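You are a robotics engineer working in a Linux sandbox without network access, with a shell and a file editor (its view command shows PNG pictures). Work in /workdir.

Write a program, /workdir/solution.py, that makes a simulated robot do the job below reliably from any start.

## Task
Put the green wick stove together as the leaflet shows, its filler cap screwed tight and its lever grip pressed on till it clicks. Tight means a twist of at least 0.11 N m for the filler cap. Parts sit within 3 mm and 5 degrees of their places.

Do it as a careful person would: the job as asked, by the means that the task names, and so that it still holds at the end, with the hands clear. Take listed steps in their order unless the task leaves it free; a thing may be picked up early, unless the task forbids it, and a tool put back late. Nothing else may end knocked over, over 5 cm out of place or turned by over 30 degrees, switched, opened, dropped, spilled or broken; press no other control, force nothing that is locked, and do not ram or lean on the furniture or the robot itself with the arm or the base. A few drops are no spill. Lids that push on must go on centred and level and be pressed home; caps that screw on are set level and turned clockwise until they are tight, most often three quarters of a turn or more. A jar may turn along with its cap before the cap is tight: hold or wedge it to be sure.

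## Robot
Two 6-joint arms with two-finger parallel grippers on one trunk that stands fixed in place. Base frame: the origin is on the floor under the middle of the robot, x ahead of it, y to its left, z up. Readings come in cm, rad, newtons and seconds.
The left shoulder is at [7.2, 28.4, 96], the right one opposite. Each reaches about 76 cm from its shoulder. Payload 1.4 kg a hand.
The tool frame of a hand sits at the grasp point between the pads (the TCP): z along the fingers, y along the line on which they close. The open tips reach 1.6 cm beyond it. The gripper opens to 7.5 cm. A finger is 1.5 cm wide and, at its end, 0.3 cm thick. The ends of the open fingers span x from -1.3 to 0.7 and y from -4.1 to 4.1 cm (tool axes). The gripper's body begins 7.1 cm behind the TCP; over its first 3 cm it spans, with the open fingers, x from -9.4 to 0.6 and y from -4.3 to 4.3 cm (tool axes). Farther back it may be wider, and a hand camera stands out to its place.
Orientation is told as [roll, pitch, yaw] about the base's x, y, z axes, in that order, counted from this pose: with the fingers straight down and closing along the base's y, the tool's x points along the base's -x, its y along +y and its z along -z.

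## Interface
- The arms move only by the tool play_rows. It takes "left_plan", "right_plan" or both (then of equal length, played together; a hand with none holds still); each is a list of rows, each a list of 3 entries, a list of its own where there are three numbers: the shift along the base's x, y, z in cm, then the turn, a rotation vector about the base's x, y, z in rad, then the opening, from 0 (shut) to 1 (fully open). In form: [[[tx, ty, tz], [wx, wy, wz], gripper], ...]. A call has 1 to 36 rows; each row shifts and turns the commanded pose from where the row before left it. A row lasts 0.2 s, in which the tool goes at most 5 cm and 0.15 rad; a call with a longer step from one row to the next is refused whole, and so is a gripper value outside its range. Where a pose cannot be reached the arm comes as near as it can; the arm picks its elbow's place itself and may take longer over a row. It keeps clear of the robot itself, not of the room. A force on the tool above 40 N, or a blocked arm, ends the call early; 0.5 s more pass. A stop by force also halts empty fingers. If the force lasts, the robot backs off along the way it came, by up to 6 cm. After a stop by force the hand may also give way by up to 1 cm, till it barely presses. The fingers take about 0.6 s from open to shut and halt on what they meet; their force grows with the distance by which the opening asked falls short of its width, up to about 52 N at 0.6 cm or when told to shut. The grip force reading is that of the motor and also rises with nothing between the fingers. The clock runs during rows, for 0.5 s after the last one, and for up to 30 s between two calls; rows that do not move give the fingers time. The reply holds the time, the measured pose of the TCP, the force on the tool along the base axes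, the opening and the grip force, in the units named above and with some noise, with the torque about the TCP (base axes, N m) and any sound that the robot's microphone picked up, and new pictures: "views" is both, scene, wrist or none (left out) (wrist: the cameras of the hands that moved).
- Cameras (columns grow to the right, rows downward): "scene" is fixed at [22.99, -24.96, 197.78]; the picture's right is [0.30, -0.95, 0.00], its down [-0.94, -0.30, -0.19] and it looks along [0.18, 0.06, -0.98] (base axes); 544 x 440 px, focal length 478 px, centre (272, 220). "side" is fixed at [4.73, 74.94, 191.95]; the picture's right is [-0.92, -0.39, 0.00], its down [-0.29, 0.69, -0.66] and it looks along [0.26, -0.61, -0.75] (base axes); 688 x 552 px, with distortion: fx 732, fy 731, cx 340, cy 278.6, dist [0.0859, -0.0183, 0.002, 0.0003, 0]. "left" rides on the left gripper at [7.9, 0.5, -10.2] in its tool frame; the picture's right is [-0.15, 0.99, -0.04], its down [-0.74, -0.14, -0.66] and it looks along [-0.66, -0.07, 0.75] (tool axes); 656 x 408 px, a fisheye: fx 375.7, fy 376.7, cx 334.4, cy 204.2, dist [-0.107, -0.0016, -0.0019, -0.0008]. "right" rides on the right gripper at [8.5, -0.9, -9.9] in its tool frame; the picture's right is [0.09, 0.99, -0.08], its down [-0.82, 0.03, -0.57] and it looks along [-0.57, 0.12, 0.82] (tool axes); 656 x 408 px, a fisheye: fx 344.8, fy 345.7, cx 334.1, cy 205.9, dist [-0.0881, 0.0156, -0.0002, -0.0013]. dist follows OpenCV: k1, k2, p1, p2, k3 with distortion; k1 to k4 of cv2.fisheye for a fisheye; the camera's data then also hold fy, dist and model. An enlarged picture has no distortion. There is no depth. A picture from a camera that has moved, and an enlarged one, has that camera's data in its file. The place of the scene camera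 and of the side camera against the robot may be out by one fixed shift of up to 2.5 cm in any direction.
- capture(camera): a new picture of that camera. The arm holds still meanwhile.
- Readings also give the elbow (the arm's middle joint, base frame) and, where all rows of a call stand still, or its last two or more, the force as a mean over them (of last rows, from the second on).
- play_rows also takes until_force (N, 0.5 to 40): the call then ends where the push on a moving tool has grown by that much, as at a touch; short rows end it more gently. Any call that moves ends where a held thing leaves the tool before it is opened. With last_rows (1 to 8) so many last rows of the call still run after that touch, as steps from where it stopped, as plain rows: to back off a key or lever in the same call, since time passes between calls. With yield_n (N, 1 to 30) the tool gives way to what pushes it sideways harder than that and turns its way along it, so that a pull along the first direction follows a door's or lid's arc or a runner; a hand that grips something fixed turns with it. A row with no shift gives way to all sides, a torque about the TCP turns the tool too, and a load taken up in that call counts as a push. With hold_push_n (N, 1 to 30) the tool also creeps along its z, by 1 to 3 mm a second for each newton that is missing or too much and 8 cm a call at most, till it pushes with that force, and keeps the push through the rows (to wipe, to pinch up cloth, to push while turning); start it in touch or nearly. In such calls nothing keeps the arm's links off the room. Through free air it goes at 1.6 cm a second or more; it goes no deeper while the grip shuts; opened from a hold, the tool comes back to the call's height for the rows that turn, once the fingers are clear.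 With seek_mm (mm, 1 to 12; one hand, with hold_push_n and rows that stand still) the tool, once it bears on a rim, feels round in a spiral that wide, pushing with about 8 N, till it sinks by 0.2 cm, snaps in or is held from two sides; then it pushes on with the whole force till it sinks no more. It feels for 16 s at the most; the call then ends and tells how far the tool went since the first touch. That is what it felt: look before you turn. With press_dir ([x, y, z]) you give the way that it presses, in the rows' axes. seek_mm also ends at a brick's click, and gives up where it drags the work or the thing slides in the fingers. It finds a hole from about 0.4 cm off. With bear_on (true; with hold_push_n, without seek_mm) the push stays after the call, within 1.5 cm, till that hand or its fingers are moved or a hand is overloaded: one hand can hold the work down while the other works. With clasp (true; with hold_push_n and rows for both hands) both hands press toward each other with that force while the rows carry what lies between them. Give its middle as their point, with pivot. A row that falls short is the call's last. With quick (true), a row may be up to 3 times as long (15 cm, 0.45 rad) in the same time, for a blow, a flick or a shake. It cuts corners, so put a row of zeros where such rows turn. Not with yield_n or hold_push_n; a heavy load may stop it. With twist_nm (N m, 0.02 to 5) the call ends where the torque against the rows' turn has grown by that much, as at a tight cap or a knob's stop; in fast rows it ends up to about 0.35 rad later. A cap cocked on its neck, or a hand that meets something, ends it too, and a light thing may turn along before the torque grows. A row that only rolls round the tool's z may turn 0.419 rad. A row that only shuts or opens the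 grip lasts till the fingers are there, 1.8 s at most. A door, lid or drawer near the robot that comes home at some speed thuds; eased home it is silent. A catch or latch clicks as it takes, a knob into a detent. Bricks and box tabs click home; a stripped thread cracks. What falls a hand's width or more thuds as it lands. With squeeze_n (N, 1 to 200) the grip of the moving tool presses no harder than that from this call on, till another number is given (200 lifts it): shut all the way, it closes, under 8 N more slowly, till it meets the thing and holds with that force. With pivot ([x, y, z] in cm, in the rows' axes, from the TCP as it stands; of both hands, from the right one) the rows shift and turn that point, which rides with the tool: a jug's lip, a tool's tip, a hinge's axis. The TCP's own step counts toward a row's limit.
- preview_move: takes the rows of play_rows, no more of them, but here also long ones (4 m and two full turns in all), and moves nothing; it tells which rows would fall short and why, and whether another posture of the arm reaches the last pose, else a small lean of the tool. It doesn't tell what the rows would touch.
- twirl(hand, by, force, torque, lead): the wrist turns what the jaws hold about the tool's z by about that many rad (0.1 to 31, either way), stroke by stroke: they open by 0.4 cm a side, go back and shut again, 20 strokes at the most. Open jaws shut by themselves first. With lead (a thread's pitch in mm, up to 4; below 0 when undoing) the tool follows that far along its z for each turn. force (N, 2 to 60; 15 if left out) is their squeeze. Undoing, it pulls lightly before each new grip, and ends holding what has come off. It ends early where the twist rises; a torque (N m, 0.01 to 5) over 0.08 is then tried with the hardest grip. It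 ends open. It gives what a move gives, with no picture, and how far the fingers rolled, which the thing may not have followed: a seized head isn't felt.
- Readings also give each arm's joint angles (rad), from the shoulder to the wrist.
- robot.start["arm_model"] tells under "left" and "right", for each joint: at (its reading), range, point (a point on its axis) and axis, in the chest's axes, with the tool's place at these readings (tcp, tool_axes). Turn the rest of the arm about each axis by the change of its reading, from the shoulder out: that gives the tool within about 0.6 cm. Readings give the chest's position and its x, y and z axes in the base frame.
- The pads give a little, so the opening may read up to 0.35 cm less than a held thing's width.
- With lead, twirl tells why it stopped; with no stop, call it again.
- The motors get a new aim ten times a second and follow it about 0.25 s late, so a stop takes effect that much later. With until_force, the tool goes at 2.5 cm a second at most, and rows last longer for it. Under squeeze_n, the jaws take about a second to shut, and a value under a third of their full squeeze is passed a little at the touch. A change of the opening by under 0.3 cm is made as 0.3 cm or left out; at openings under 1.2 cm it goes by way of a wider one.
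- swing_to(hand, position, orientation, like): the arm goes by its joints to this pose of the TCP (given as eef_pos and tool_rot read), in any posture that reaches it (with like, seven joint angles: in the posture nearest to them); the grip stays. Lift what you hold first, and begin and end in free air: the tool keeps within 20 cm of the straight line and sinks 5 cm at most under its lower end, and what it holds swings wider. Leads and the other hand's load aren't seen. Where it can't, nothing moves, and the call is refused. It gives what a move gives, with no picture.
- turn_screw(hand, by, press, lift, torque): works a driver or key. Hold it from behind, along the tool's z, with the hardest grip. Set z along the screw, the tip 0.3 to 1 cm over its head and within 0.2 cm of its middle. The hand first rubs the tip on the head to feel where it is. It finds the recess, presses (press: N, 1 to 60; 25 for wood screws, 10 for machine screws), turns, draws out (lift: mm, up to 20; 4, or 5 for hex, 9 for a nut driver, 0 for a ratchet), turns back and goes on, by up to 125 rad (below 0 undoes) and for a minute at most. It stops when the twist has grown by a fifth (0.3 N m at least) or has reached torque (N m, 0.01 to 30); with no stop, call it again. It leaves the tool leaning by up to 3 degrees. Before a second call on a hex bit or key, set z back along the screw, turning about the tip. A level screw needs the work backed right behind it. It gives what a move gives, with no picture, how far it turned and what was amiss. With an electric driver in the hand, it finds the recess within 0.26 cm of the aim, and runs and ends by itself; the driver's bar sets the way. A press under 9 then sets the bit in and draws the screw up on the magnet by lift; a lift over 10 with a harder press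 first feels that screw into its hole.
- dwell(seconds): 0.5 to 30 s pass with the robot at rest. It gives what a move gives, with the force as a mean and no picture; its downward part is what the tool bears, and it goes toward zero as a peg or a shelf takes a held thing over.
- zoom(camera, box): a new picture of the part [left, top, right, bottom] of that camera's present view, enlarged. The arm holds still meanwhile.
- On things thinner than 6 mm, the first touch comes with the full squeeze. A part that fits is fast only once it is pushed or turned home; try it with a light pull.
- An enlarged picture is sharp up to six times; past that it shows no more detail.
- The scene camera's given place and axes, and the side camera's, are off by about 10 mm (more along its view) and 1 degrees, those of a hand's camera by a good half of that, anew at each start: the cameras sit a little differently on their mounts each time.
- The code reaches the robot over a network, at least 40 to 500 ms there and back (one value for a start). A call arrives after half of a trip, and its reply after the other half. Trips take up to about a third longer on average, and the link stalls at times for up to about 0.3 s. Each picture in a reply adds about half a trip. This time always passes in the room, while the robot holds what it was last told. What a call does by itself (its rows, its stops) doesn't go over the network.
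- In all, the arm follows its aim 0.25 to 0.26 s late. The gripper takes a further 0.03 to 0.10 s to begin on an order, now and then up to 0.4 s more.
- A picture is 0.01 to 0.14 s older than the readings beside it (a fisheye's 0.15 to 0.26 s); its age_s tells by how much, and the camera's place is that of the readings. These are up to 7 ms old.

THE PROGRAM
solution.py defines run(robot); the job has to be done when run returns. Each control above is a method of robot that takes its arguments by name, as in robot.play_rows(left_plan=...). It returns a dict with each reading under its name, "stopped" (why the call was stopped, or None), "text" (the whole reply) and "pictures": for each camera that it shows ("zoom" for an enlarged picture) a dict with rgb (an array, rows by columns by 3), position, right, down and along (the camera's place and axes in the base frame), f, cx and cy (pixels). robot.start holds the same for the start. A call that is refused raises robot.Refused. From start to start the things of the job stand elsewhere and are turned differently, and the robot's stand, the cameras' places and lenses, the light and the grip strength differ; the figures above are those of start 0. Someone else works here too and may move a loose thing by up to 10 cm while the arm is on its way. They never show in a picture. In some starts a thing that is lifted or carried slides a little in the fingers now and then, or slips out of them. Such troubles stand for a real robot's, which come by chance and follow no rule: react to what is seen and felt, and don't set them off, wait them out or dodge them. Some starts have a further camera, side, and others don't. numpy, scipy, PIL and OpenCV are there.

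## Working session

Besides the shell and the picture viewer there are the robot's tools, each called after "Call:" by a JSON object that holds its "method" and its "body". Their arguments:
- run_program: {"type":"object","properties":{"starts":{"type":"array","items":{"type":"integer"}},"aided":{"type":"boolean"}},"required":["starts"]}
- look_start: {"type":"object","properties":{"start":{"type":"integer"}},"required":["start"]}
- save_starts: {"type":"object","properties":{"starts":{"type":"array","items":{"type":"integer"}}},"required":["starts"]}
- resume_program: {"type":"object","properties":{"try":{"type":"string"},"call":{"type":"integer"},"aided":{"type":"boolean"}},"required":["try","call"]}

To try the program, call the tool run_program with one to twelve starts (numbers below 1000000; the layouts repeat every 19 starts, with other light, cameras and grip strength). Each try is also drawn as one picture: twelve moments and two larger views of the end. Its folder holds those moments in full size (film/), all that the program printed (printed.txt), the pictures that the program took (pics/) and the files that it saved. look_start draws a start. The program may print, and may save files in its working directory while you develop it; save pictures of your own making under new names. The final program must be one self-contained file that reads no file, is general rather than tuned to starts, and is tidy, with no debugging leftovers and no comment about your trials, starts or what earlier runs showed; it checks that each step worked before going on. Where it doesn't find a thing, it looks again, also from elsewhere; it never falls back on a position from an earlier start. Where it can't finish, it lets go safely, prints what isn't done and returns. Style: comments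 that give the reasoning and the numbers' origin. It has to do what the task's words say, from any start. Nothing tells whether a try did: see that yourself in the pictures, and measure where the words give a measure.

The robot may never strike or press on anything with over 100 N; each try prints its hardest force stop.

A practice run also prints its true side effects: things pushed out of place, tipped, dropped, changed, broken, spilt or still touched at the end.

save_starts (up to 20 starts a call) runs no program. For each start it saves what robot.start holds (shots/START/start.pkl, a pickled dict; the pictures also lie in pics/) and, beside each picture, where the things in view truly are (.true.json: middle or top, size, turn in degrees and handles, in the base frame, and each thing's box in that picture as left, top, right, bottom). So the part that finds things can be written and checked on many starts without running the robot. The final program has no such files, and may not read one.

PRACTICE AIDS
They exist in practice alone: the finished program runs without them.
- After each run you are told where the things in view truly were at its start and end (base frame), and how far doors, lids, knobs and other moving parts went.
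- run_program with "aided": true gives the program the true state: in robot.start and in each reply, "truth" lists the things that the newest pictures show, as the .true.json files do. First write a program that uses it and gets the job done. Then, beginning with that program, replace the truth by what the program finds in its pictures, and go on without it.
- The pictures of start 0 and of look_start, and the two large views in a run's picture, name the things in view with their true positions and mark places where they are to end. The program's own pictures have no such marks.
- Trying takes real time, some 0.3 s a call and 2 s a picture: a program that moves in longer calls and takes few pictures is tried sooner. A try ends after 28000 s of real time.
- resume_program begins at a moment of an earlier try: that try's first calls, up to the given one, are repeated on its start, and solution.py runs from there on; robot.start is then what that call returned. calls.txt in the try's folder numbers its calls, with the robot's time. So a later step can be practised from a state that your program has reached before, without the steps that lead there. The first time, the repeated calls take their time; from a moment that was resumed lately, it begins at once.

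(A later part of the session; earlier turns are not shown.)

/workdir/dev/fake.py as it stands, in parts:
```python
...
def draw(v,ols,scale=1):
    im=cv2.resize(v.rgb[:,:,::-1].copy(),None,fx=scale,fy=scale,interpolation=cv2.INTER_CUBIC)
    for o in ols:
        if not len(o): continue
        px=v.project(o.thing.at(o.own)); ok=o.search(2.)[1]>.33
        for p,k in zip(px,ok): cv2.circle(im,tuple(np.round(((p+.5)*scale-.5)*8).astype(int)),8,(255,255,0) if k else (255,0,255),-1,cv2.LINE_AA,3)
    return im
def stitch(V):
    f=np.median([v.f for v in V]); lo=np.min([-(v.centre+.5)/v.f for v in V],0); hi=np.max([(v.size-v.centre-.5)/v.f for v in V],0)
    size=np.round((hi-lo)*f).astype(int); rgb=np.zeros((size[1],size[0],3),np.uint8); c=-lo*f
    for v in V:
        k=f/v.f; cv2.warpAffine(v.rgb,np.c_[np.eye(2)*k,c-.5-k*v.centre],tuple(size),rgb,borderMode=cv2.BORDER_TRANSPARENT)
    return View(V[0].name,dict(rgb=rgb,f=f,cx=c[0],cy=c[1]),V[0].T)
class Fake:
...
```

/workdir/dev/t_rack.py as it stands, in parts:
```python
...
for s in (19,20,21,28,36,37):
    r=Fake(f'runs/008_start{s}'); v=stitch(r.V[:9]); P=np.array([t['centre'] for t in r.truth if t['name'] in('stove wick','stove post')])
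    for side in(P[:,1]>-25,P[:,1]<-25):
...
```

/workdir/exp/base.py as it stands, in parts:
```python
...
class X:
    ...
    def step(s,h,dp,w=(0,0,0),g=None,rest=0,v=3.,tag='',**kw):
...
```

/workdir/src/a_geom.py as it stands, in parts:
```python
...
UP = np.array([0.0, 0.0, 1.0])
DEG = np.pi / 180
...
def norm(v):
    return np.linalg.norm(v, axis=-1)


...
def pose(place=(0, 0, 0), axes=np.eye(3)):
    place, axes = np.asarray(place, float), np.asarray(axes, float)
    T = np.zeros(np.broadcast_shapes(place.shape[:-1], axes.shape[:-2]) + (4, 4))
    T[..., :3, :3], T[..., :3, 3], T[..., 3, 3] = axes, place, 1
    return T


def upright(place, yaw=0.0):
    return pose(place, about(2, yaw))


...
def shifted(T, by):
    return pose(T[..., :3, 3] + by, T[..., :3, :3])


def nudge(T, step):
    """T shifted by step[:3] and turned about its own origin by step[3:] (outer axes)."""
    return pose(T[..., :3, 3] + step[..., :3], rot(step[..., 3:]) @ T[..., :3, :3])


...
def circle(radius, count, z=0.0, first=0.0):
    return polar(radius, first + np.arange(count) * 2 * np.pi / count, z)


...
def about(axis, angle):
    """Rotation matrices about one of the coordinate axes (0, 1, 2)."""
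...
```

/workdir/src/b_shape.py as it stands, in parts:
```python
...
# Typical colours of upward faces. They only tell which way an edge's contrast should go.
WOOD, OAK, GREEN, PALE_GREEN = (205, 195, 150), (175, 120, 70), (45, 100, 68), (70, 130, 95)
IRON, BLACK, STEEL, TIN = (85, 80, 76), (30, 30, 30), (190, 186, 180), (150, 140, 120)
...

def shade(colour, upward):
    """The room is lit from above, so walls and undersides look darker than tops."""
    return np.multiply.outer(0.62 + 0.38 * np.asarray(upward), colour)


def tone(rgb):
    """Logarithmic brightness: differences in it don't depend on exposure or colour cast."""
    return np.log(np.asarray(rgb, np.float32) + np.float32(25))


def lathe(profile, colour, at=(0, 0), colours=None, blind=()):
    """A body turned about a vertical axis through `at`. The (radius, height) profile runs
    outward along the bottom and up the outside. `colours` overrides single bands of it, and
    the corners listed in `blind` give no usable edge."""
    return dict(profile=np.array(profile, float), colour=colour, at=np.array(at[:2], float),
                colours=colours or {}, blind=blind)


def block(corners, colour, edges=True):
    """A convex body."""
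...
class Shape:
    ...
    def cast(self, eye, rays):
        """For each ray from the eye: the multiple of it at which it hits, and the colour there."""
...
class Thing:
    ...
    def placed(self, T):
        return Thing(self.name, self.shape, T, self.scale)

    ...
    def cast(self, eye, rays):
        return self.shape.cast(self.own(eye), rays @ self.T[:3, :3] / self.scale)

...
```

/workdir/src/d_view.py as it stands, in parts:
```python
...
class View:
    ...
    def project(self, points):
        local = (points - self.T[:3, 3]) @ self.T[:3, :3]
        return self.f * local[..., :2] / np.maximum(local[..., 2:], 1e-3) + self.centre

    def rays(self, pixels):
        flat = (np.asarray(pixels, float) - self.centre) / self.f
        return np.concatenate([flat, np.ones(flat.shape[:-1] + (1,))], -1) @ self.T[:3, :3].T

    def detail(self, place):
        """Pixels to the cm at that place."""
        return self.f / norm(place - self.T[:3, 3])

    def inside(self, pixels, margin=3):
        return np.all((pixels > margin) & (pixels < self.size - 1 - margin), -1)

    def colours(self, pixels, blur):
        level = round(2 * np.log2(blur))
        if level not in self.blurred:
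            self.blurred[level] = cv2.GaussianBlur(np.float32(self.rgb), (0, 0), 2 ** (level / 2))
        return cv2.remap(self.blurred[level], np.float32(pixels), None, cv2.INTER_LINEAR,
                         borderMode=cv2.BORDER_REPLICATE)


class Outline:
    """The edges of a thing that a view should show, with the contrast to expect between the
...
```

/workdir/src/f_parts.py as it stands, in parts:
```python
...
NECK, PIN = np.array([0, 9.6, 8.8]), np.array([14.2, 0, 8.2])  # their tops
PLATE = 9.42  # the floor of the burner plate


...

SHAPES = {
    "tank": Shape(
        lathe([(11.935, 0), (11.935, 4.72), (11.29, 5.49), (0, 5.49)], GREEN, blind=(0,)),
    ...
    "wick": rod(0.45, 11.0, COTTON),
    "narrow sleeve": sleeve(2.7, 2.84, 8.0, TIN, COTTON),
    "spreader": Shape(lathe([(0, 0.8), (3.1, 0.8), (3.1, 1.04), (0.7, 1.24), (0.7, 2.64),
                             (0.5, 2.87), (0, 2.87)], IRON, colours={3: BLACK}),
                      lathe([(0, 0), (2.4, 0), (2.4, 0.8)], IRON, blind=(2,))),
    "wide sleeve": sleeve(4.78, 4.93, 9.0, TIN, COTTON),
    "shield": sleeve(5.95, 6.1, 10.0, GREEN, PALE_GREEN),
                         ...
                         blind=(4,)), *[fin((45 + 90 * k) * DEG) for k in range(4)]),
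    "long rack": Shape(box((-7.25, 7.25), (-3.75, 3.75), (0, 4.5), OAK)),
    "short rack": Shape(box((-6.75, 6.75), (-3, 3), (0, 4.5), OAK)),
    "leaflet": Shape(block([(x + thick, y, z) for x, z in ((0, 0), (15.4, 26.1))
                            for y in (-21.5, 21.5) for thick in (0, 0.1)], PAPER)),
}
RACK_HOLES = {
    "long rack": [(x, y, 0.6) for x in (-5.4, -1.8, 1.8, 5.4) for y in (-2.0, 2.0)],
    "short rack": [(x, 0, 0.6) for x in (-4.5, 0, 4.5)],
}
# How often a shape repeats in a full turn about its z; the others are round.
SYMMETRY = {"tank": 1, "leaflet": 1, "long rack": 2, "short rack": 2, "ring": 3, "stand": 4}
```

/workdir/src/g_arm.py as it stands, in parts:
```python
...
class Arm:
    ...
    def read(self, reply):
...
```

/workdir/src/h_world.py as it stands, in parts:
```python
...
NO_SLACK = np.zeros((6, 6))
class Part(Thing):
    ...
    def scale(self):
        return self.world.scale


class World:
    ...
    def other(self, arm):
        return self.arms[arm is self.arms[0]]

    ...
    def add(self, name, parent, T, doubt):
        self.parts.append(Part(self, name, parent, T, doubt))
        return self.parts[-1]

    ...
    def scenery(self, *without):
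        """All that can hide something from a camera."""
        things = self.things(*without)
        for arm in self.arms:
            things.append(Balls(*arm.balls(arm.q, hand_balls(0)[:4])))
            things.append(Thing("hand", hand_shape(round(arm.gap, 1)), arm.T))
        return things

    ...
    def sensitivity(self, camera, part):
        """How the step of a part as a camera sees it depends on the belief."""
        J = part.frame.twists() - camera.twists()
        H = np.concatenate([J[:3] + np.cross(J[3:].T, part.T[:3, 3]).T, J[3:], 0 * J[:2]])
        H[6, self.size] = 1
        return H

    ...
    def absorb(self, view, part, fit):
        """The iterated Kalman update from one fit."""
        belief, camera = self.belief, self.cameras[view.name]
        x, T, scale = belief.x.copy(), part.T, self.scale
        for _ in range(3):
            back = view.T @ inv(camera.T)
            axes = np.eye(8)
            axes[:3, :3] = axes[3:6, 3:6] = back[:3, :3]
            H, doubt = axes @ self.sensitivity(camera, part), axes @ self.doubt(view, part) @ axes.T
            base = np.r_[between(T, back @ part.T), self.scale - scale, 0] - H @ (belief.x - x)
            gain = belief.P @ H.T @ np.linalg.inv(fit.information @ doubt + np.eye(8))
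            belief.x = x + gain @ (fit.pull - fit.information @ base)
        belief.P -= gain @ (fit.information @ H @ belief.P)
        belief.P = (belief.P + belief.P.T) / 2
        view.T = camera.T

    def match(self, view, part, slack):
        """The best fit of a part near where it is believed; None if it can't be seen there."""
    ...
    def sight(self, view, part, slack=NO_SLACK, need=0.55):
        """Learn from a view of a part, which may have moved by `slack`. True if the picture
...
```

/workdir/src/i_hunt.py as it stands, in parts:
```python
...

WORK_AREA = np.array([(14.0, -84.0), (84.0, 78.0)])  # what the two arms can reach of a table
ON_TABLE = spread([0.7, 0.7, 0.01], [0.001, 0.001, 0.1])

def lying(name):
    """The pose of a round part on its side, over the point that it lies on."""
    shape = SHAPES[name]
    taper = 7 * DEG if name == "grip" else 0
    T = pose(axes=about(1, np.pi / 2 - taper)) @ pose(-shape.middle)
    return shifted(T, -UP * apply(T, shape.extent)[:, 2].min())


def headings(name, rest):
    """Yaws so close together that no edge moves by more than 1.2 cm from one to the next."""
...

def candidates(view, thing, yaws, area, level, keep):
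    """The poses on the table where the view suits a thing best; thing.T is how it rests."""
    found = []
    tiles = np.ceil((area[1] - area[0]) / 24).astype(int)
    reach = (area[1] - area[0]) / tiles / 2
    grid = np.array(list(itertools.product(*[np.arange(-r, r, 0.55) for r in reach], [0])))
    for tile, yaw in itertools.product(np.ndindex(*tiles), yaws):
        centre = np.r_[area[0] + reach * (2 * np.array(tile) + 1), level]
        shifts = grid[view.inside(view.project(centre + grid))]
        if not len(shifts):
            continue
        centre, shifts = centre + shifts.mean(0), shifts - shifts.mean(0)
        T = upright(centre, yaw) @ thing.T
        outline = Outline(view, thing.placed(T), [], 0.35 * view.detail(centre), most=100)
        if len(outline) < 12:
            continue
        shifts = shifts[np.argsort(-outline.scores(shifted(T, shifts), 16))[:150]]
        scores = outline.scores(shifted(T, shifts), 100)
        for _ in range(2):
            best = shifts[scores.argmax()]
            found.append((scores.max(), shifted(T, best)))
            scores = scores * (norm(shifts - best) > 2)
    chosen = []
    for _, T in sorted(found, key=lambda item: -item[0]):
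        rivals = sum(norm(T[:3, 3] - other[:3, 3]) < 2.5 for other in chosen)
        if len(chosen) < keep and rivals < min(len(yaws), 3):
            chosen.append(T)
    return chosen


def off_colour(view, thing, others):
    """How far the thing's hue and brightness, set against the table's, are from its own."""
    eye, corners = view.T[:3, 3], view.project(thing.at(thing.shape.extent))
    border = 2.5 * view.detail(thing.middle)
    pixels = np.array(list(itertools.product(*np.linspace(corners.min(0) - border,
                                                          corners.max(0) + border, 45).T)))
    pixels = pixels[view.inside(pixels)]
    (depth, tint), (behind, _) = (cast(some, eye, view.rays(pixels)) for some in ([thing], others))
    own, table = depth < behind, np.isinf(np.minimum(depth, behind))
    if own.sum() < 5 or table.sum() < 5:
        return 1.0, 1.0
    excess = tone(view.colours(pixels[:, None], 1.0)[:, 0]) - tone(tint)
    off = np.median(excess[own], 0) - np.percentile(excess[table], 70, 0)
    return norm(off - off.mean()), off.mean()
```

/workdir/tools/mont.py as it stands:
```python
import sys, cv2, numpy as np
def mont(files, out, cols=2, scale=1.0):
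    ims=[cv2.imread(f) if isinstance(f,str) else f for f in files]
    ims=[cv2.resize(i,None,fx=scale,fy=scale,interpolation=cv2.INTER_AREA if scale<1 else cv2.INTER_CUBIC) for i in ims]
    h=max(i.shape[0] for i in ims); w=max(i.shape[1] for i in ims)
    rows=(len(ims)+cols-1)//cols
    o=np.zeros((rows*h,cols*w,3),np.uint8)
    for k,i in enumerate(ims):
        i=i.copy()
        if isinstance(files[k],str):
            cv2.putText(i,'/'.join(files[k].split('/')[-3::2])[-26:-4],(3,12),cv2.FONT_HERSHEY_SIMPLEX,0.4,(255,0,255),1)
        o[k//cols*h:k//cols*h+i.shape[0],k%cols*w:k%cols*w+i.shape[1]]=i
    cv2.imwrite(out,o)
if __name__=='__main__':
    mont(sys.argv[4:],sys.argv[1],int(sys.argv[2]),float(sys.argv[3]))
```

View /workdir/tmp/a.png

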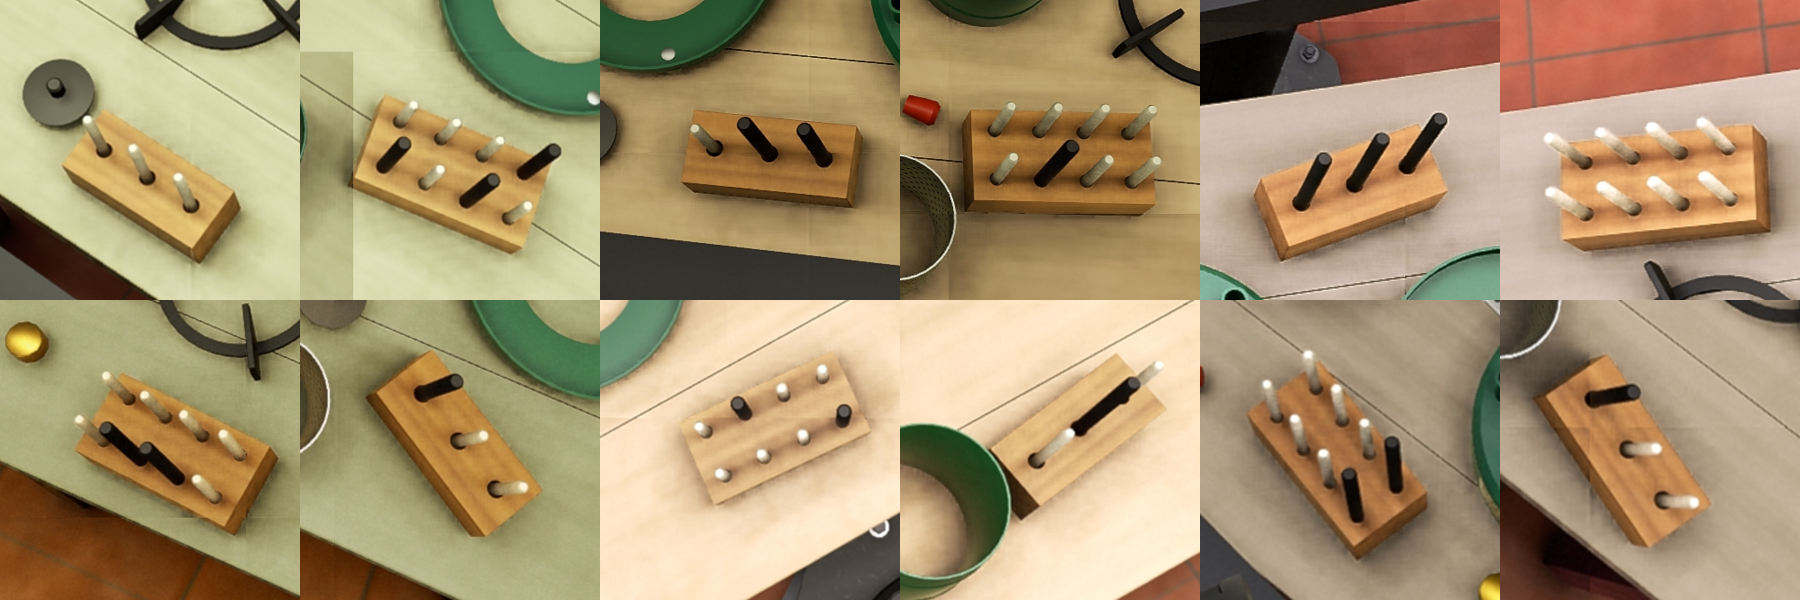

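```bash
cd /workdir && python3 - <<'E'
p='/workdir/src/f_parts.py'; s=open(p).read()
a=s.index('RACK_HOLES = {'); b=s.index('# How often')
holes=s[a:b]; s=s[:a]+s[b:]
s=s.replace("PLATE = 9.42  # the floor of the burner plate\n","PLATE = 9.42  # the floor of the burner plate\n"+holes)
s=s.replace('''SHAPES = {
''','''def rack(name, length, width):
    return Shape(box((-length / 2, length / 2), (-width / 2, width / 2), (0, 4.5), OAK),
                 *[lathe([(0.75, 4.501), (0, 4.502)], (110, 70, 40), at) for at in RACK_HOLES[name]])


SHAPES = {
''')
s=s.replace('Shape(box((-7.25, 7.25), (-3.75, 3.75), (0, 4.5), OAK))','rack("long rack", 14.5, 7.5)').replace('Shape(box((-6.75, 6.75), (-3, 3), (0, 4.5), OAK))','rack("short rack", 13.5, 6.0)')
open(p,'w').write(s)
p='/workdir/src/i_hunt.py'; s=open(p).read()
s=s.replace("        return 1.0, 1.0\n","        return np.ones(3)\n")
s=s.replace('''    off = np.median(excess[own], 0) - np.percentile(excess[table], 70, 0)
    return norm(off - off.mean()), off.mean()
''','''    return np.median(excess[own], 0) - np.percentile(excess[table], 70, 0)


def merit(fit, others):
    """How sure a find is: its edges' support, less what speaks against it."""
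    if not fit or not fit.count:
        return 0.0
    off = off_colour(fit.outline.view, fit.thing, others)
    hue, brightness = norm(off - off.mean()), abs(off.mean())
    vivid = fit.thing.name == "grip"  # strong red differs most from camera to camera
    return (fit.support - max(0, hue - (0.5 if vivid else 0.2)) - 0.6 * max(0, brightness - 0.35)
            - max(0, 0.5 - fit.outline.share))


def with_rods(name):
    """A rack is told best by its rods. Their tint here lets wicks and posts both pass."""
    rods = [lathe([(0.48, 4.5), (0.48, 11.5), (0, 11.5)], 1.25 * np.array(OAK), at, blind=(0,))
            for at in RACK_HOLES[name]]
    return Shape(*SHAPES[name].bodies, *rods)


def best_find(world, view, part, rests, area):
    """The likeliest pose of a part that rests on the table within an area, and its merit."""
    view.T, others = world.cameras[view.name].T, world.scenery(part)
    finds = [(0.0, part.T)]
    for rest in rests:
        thing, yaws = part.placed(pose(rest[:3, 3] * part.scale, rest[:3, :3])), headings(part.name, rest)
        if part.name == "tank":  # nearly round: first its place, then its turn
            near = candidates(view, thing, [0], area, world.level, 1)
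            area = near[0][:2, 3] + [[-1.5], [1.5]] if near else area
        for T in candidates(view, thing, yaws, area, world.level, 12):
            part.frame.put(world.table, T, ON_TABLE)
            fit = world.match(view, part, NO_SLACK)
            if fit and fit.count:
                T = upright(T[:3, 3] + fit.step[:3] * [1, 1, 0], fit.step[5]) @ pose(axes=T[:3, :3])
                finds.append((merit(fit, others), T, fit))
    return sorted(finds, key=lambda find: -find[0])
''')
s=s.replace("rivals < min(len(yaws), 3)","rivals < min(len(yaws), 3 + len(yaws) // 12)")
open(p,'w').write(s)
E
cat > dev/t_hunt.py <<'E'
from fake import *
import collections
R=collections.defaultdict(list); O=collections.defaultdict(list); ims=[]
for s in sys.argv[2:]:
    r=Fake(f'runs/008_start{s}'); w=World(r); [a.read(r.last) for a in w.arms]; v=stitch(r.V[:9] if sys.argv[1]=='scene' else r.V[9:]); ols=[]
    for name in ['tank','ring','stand','shield','leaflet','wide sleeve','narrow sleeve','long rack','short rack','spreader','cap','grip']:
        t0=time.time(); p=w.add(name,w.table,np.eye(4),ON_TABLE)
        if name in RACK_HOLES: p.shape=with_rods(name)
        F=best_find(w,v,p,[lying(name) if name=='grip' else np.eye(4)],WORK_AREA); m,T,f=F[0]
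        alt=[x[0] for x in F if norm(x[1][:3,3]-T[:3,3])>1.5]
        O[name].append(off_colour(v,f.thing,w.scenery(p))); p.frame.put(w.table,T,ON_TABLE); w.sight(v,p); R[name].append('%.2f/%.2f(%d)'%(m,alt[0],time.time()-t0))
    ims.append(draw(v,[Outline(v,p,w.scenery(p)) for p in w.parts])); print(s,round(w.scale,3),r.truth[0]['size'][1]/24)
for k in R: print(k[:9].ljust(9),*R[k],np.mean(O[k],0),np.std(O[k],0))
mont(ims,'tmp/a.png',3,.4)
E
python3 dev/t_hunt.py scene 19 20 21 28 36 37
```

```text
19 0.949 0.9416666666666668
20 0.965 0.9708333333333333
21 1.001 1.0
28 0.936 0.9333333333333332
36 0.947 0.9291666666666667
37 0.983 0.9791666666666666
tank      0.96/0.00(2) 0.97/0.00(2) 0.85/0.12(2) 0.98/0.00(2) 0.97/0.00(2) 0.96/0.00(2) [0.24 0.21 0.15] [0.22 0.18 0.16]
ring      0.88/0.00(3) 0.93/0.00(3) 0.68/0.23(3) 0.85/0.00(3) 0.93/0.00(3) 0.90/0.32(3) [0.25 0.15 0.13] [0.26 0.15 0.15]
stand     0.97/0.00(2) 0.97/0.14(3) 0.88/0.00(2) 0.91/0.00(2) 0.96/0.06(3) 0.97/0.00(3) [0.34 0.32 0.19] [0.18 0.16 0.13]
shield    0.79/0.33(0) 0.93/0.42(0) 0.70/0.34(0) 0.84/0.36(0) 0.83/0.23(0) 0.95/0.49(0) [0.51 0.35 0.18] [0.2  0.14 0.13]
leaflet   0.77/0.71(2) 0.99/0.74(2) 0.65/0.42(3) 0.36/0.31(3) 0.74/0.67(3) 0.74/0.74(2) [0.13 0.15 0.08] [0.07 0.08 0.1 ]
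wide slee 0.96/0.44(0) 0.98/0.35(0) 0.81/0.54(0) 0.72/0.34(0) 0.94/0.34(0) 0.84/0.37(0) [0.3  0.29 0.08] [0.16 0.12 0.13]
narrow sl 0.92/0.72(0) 0.98/0.48(0) 0.93/0.62(0) 0.89/0.56(0) 0.97/0.59(0) 1.00/0.74(0) [ 0.11  0.09 -0.16] [0.15 0.11 0.08]
long rack 0.78/0.46(5) 0.84/0.64(4) 0.74/0.45(5) 0.78/0.65(4) 0.77/0.59(5) 0.84/0.68(5) [0.1  0.19 0.14] [0.09 0.06 0.07]
short rac 0.96/0.62(4) 0.90/0.63(3) 0.87/0.57(3) 0.85/0.61(3) 0.69/0.57(4) 0.90/0.64(4) [0.12 0.2  0.14] [0.08 0.04 0.05]
spreader  0.90/0.67(0) 0.96/0.59(0) 0.87/0.59(0) 0.49/0.38(0) 0.96/0.59(0) 0.92/0.47(0) [ 0.14  0.14 -0.02] [0.14 0.12 0.11]
cap       1.00/0.39(0) 0.37/0.00(0) 0.38/0.28(0) 1.00/0.28(0) 0.99/0.27(0) 0.85/0.51(0) [-0.07 -0.13  0.1 ] [0.1  0.25 0.1 ]
grip      0.79/0.55(1) 0.53/0.53(1) 0.61/0.00(1) 0.97/0.80(1) 0.98/0.83(1) 0.90/0.86(1) [ 0.05  0.46 -0.05] [0.48 0.12 0.23]
```

View /workdir/tmp/a.png

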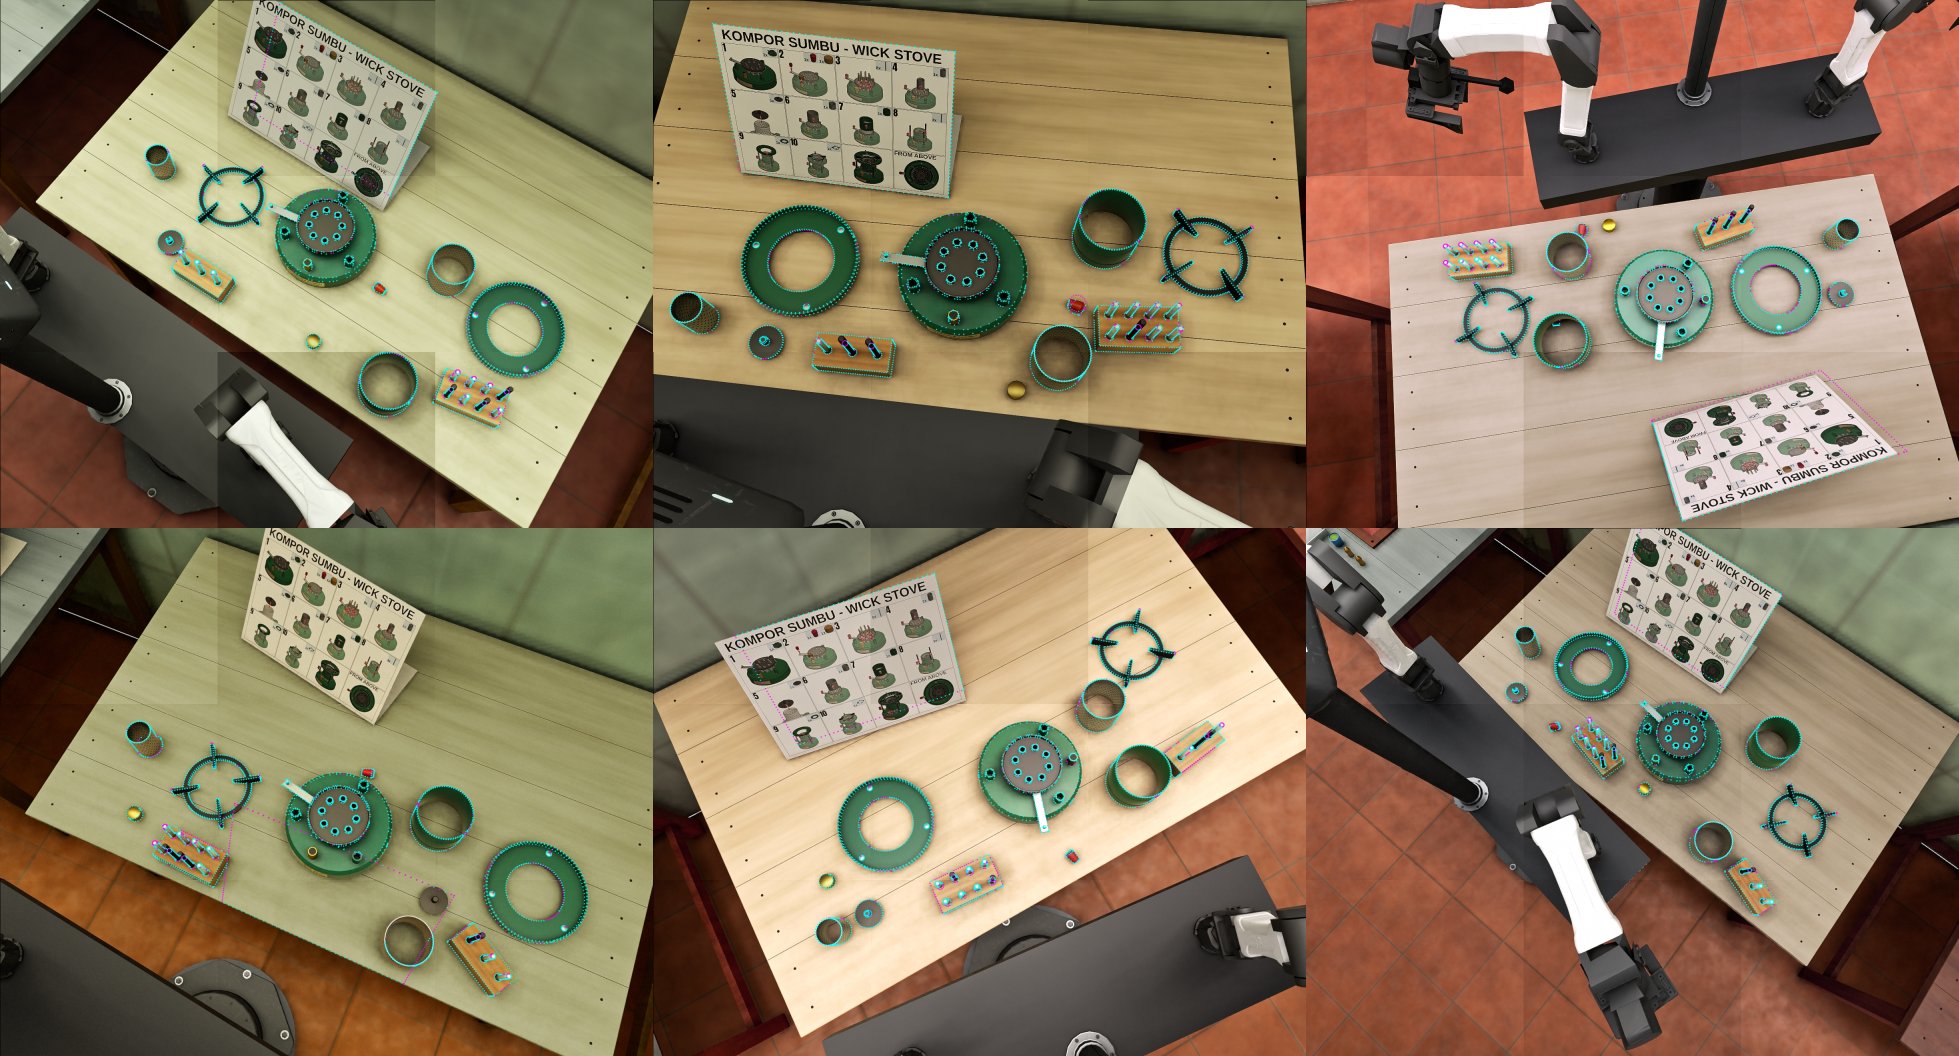

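```bash
cd /workdir && python3 - <<'E'
p='/workdir/src/b_shape.py'; s=open(p).read()
a=s.index('WOOD, OAK'); b=s.index('\n\ndef shade')
s=s[:a]+'''WOOD, OAK, GREEN, PALE_GREEN = (205, 195, 150), (190, 140, 78), (54, 112, 72), (80, 140, 100)
IRON, BLACK, STEEL, TIN = (92, 87, 76), (36, 36, 33), (190, 186, 180), (165, 153, 112)
BRASS, RED, COTTON, PAPER = (200, 160, 35), (215, 55, 40), (255, 250, 225), (240, 235, 215)
'''+s[b:]
open(p,'w').write(s)
p='/workdir/src/f_parts.py'; s=open(p).read()
s=s.replace('''SHAPES = {
''','''def leaflet():
    """A card that leans back by 30 degrees, with the three darkest of its pictures."""
    lean = about(1, 30 * DEG)
    pictures = [circle(size, 12)[:, ::-1] * [1, 1, squat] + [0, y, z] for y, z, size, squat in
                ((14.8, 21.3, 3.9, 0.74), (-5.0, 4.2, 2.9, 1.15), (-15.2, 4.4, 3.4, 1.0))]
    card = np.array(list(itertools.product([0], (-20.8, 20.8), (0, 29.4))))
    return Shape(block(np.r_[card, card + [0.1, 0, 0]] @ lean.T, PAPER),
                 *[block(np.r_[p, p - [0.02, 0, 0]] @ lean.T, GREEN) for p in pictures])


SHAPES = {
''')
a=s.index('    "leaflet": Shape'); b=s.index('}\n# How often')
s=s[:a]+'    "leaflet": leaflet(),\n'+s[b:]
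open(p,'w').write(s)
p='/workdir/src/h_world.py'; s=open(p).read()
s=s.replace("        return self.world.scale\n","        return 1.0 if self.name == \"leaflet\" else self.world.scale\n")
s=s.replace("H[6, self.size] = 1\n","H[6, self.size] = part.name != \"leaflet\"\n").replace("part.T, self.scale\n","part.T, part.scale\n").replace("self.scale - scale","part.scale - scale")
open(p,'w').write(s)
p='/workdir/src/i_hunt.py'; s=open(p).read()
s=s[:s.index('def candidates')]+'''def with_rods(name):
    """A rack is told best by its rods. Their tint here lets wicks and posts both pass."""
    rods = [lathe([(0.48, 4.5), (0.48, 11.5), (0, 11.5)], 1.25 * np.array(OAK), at, blind=(0,))
            for at in RACK_HOLES[name]]
    return Shape(*SHAPES[name].bodies, *rods)


def lattice(low, high, gap):
    return np.stack(np.meshgrid(*map(np.arange, low, high, [gap, gap])), -1).reshape(-1, 2)


def hue(tones):
    return tones - np.mean(tones, -1, keepdims=True)


class Hunt:
    """The search of one view for a part that rests on the table somewhere in an area."""

    def __init__(self, world, view, part, area):
        self.world, self.view, self.part, self.area = world, view, part, area
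        view.T, self.others = world.cameras[view.name].T, world.scenery(part)
        places = self.open_places(area, 3.0, 0.0)
        self.wood = np.median(self.tones(places), 0) if len(places) else tone(WOOD)

    def tones(self, places):
        return tone(self.view.colours(self.view.project(places)[None], 1.4)[0])

    def open_places(self, area, gap, height):
        """Places so high over the table that are in the picture and not behind a known thing."""
        places = np.insert(lattice(*area, gap), 2, self.world.level + height, 1)
        places, eye = places[self.view.inside(self.view.project(places))], self.view.T[:3, 3]
        return places[cast(self.others, eye, places - eye)[0] > 1]

    def candidates(self, rest, yaws, area, keep):
        """The poses whose edges suit the picture best; `rest` is how the part lies."""
        view, part, found = self.view, self.part, []
        tiles = np.ceil((area[1] - area[0]) / 24).astype(int)
        size = (area[1] - area[0]) / tiles
        middle = part.placed(rest).middle
        for tile in np.ndindex(*tiles):
            places = self.open_places(area[0] + size * (np.array(tile) + [[0], [1]]), 0.55, middle[2])
            if part.name in VIVID and len(places):
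                own = hue(tone(VIVID[part.name]) - tone(WOOD))
                places = places[hue(self.tones(places) - self.wood) @ own > 0.35 * own @ own]
            for yaw in yaws if len(places) else ():
                T = upright(places.mean(0) - UP * middle[2], yaw) @ pose(-middle * [1, 1, 0]) @ rest
                outline = Outline(view, part.placed(T), [], 0.35 * view.detail(T[:3, 3]), most=100)
                if len(outline) < 12:
                    continue
                poses = shifted(T, places - places.mean(0))
                poses = poses[np.argsort(-outline.scores(poses, 17))[:200]]
                scores = outline.scores(poses, 100)
                for _ in range(3):
                    best = poses[scores.argmax()]
                    found.append((scores.max(), best))
                    scores = scores * (norm(poses[:, :3, 3] - best[:3, 3]) > 1.5)
        chosen = []
        for _, T in sorted(found, key=lambda item: -item[0]):
            rivals = sum(norm(T[:3, 3] - other[:3, 3]) < 2.5 for other in chosen)
            if len(chosen) < keep and rivals < min(len(yaws), 4):
                chosen.append(T)
        return chosen

    def merit(self, fit):
        """How sure a find is: the support of its edges, less what speaks against it."""
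        view, thing = self.view, fit.thing
        corners, border = view.project(thing.at(thing.shape.extent)), 2 * view.detail(thing.middle)
        low, high = corners.min(0) - border, corners.max(0) + border
        pixels = lattice(low, high, np.max(high - low) / 50)
        pixels = pixels[view.inside(pixels)]
        (depth, tint), (behind, _) = (cast(things, view.T[:3, 3], view.rays(pixels))
                                      for things in ([thing], self.others))
        own, bare = depth < behind, np.isinf(np.minimum(depth, behind))
        if own.sum() < 5 or bare.sum() < 5:
            return 0.0
        tones = tone(view.colours(pixels[None], 1.0)[0])
        ground = np.percentile(tones[bare], 65, 0)
        expected = np.median(tone(tint[own]), 0) - tone(WOOD)
        off = np.median(tones[own], 0) - ground - expected
        # The allowances are twice the scatter of true finds; strong colours scatter more.
        against = [norm(hue(off)) - 0.15 - 0.5 * norm(hue(expected)), (abs(off.mean()) - 0.45) / 2,
                   norm(hue(ground - self.wood)) - 0.1, np.mean(self.wood - ground) - 0.4,
                   0.45 - fit.outline.share]
        return fit.support - np.sum(np.maximum(against, 0))

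    def finds(self, rests):
        """Merits and poses, the best first."""
        world, part, finds = self.world, self.part, [(0.0, self.part.T)]
        for rest in (pose(T[:3, 3] * part.scale, T[:3, :3]) for T in rests):
            area = self.area
            if part.name == "tank":  # nearly round: first its place, then its turn
                for T in self.candidates(rest, [0], area, 1):
                    area = T[:2, 3] + [[-3.5], [3.5]]
            for T in self.candidates(rest, headings(part.name, rest), area, 12):
                part.frame.put(world.table, T, ON_TABLE)
                fit = world.match(self.view, part, NO_SLACK)
                if fit and fit.count:
                    finds.append((self.merit(fit), nudge(T, fit.step[:6] * [1, 1, 0, 0, 0, 1])))
        return sorted(finds, key=lambda find: -find[0])
'''
s=s.replace("ON_TABLE = ",'VIVID = {"cap": BRASS, "grip": RED}\nON_TABLE = ')
s=s.replace("(84.0, 78.0)])","(80.0, 78.0)])")
open(p,'w').write(s)
E
sed -i "s/F=best_find(w,v,p,\(.*\),WORK_AREA); m,T,f=F\[0\]/F=Hunt(w,v,p,WORK_AREA+([35,0] if name=='leaflet' else 0)).finds(\1); m,T=F[0]/; s/O\[name\].append(off_colour(v,f.thing,w.scenery(p))); //; s/,np.mean(O\[k\],0),np.std(O\[k\],0)//; s/alt\[0\]/(alt+[0])[0]/" dev/t_hunt.py
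(python3 dev/t_hunt.py scene 19 20 21 28 36 37 > tmp/o1 2>&1 & python3 dev/t_hunt.py side 19 20 21 28 36 37 > tmp/o2 2>&1; wait); cat tmp/o1 tmp/o2
```

```text
19 0.945 0.9416666666666668
20 0.973 0.9708333333333333
21 1.001 1.0
28 0.955 0.9333333333333332
36 0.942 0.9291666666666667
37 0.962 0.9791666666666666
tank      0.96/0.26(2) 0.97/0.00(2) 0.92/0.22(2) 0.94/0.23(2) 0.97/0.34(2) 0.96/0.00(2)
ring      0.89/0.14(4) 0.93/0.08(3) 0.80/0.18(4) 0.85/0.07(4) 0.93/0.11(3) 0.90/0.12(4)
stand     0.97/0.31(3) 0.97/0.27(3) 0.97/0.15(3) 0.97/0.00(3) 0.96/0.27(3) 0.97/0.35(3)
shield    0.86/0.14(1) 0.91/0.37(1) 0.78/0.37(0) 0.87/0.44(0) 0.97/0.06(1) 0.91/0.53(0)
leaflet   0.61/0.61(4) 0.74/0.48(3) 0.78/0.49(4) 0.86/0.54(4) 0.67/0.53(4) 0.78/0.64(3)
wide slee 0.99/0.52(1) 0.98/0.42(1) 0.81/0.46(1) 0.81/0.41(0) 0.93/0.39(0) 0.80/0.42(1)
narrow sl 0.97/0.74(0) 0.98/0.47(1) 0.99/0.60(0) 0.93/0.64(0) 0.97/0.62(0) 0.99/0.75(0)
long rack 0.76/0.42(5) 0.82/0.62(5) 0.83/0.64(5) 0.80/0.59(5) 0.78/0.56(5) 0.88/0.69(5)
short rac 0.97/0.63(4) 0.89/0.55(3) 0.89/0.59(4) 0.82/0.45(4) 0.68/0.55(4) 0.91/0.61(4)
spreader  0.90/0.40(1) 0.96/0.69(0) 0.88/0.47(0) 0.93/0.52(0) 0.96/0.51(0) 0.92/0.69(0)
cap       1.00/0.53(0) 0.95/0.48(0) 0.69/0.64(0) 1.00/0.31(0) 1.00/0.45(0) 0.88/0.62(0)
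grip      0.96/0.81(1) 0.93/0.73(0) 0.95/0.86(1) 0.98/0.83(1) 0.86/0.83(1) 0.90/0.90(0)
19 0.945 0.9416666666666668
20 0.971 0.9708333333333333
21 0.992 1.0
28 0.951 0.9333333333333332
36 0.922 0.9291666666666667
37 0.971 0.9791666666666666
tank      0.95/0.26(3) 0.94/0.21(3) 0.94/0.43(3) 0.92/0.73(3) 0.95/0.22(3) 0.92/0.91(3)
ring      0.78/0.05(4) 0.86/0.20(4) 0.83/0.77(4) 0.73/0.05(3) 0.75/0.20(4) 0.76/0.16(4)
stand     0.97/0.10(3) 0.97/0.28(3) 0.97/0.00(3) 0.92/0.00(3) 0.97/0.14(3) 0.94/0.00(3)
shield    0.97/0.50(1) 0.80/0.23(1) 0.89/0.26(1) 0.95/0.32(1) 0.98/0.98(1) 0.91/0.35(1)
leaflet   0.43/0.30(3) 0.85/0.58(3) 0.83/0.75(4) 0.85/0.59(4) 0.69/0.44(4) 0.59/0.57(4)
wide slee 0.95/0.28(1) 0.94/0.44(1) 0.94/0.38(1) 0.91/0.22(0) 0.94/0.51(1) 0.90/0.24(1)
narrow sl 0.95/0.44(1) 0.94/0.43(1) 0.97/0.59(0) 1.00/0.51(0) 0.91/0.51(0) 0.98/0.51(0)
long rack 0.80/0.55(5) 0.87/0.61(5) 0.73/0.56(5) 0.81/0.58(5) 0.77/0.52(5) 0.76/0.45(5)
short rac 0.83/0.55(4) 0.90/0.64(4) 0.87/0.51(4) 0.90/0.77(4) 0.86/0.65(4) 0.91/0.65(4)
spreader  0.88/0.39(1) 0.90/0.65(1) 0.86/0.34(1) 0.79/0.66(1) 0.87/0.45(0) 0.83/0.40(1)
cap       0.96/0.72(0) 0.93/0.79(0) 0.97/0.70(0) 0.70/0.69(0) 1.00/0.77(0) 0.98/0.57(0)
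grip      0.88/0.74(1) 0.92/0.74(0) 0.90/0.81(1) 0.70/0.64(1) 0.84/0.76(1) 0.87/0.77(0)
```

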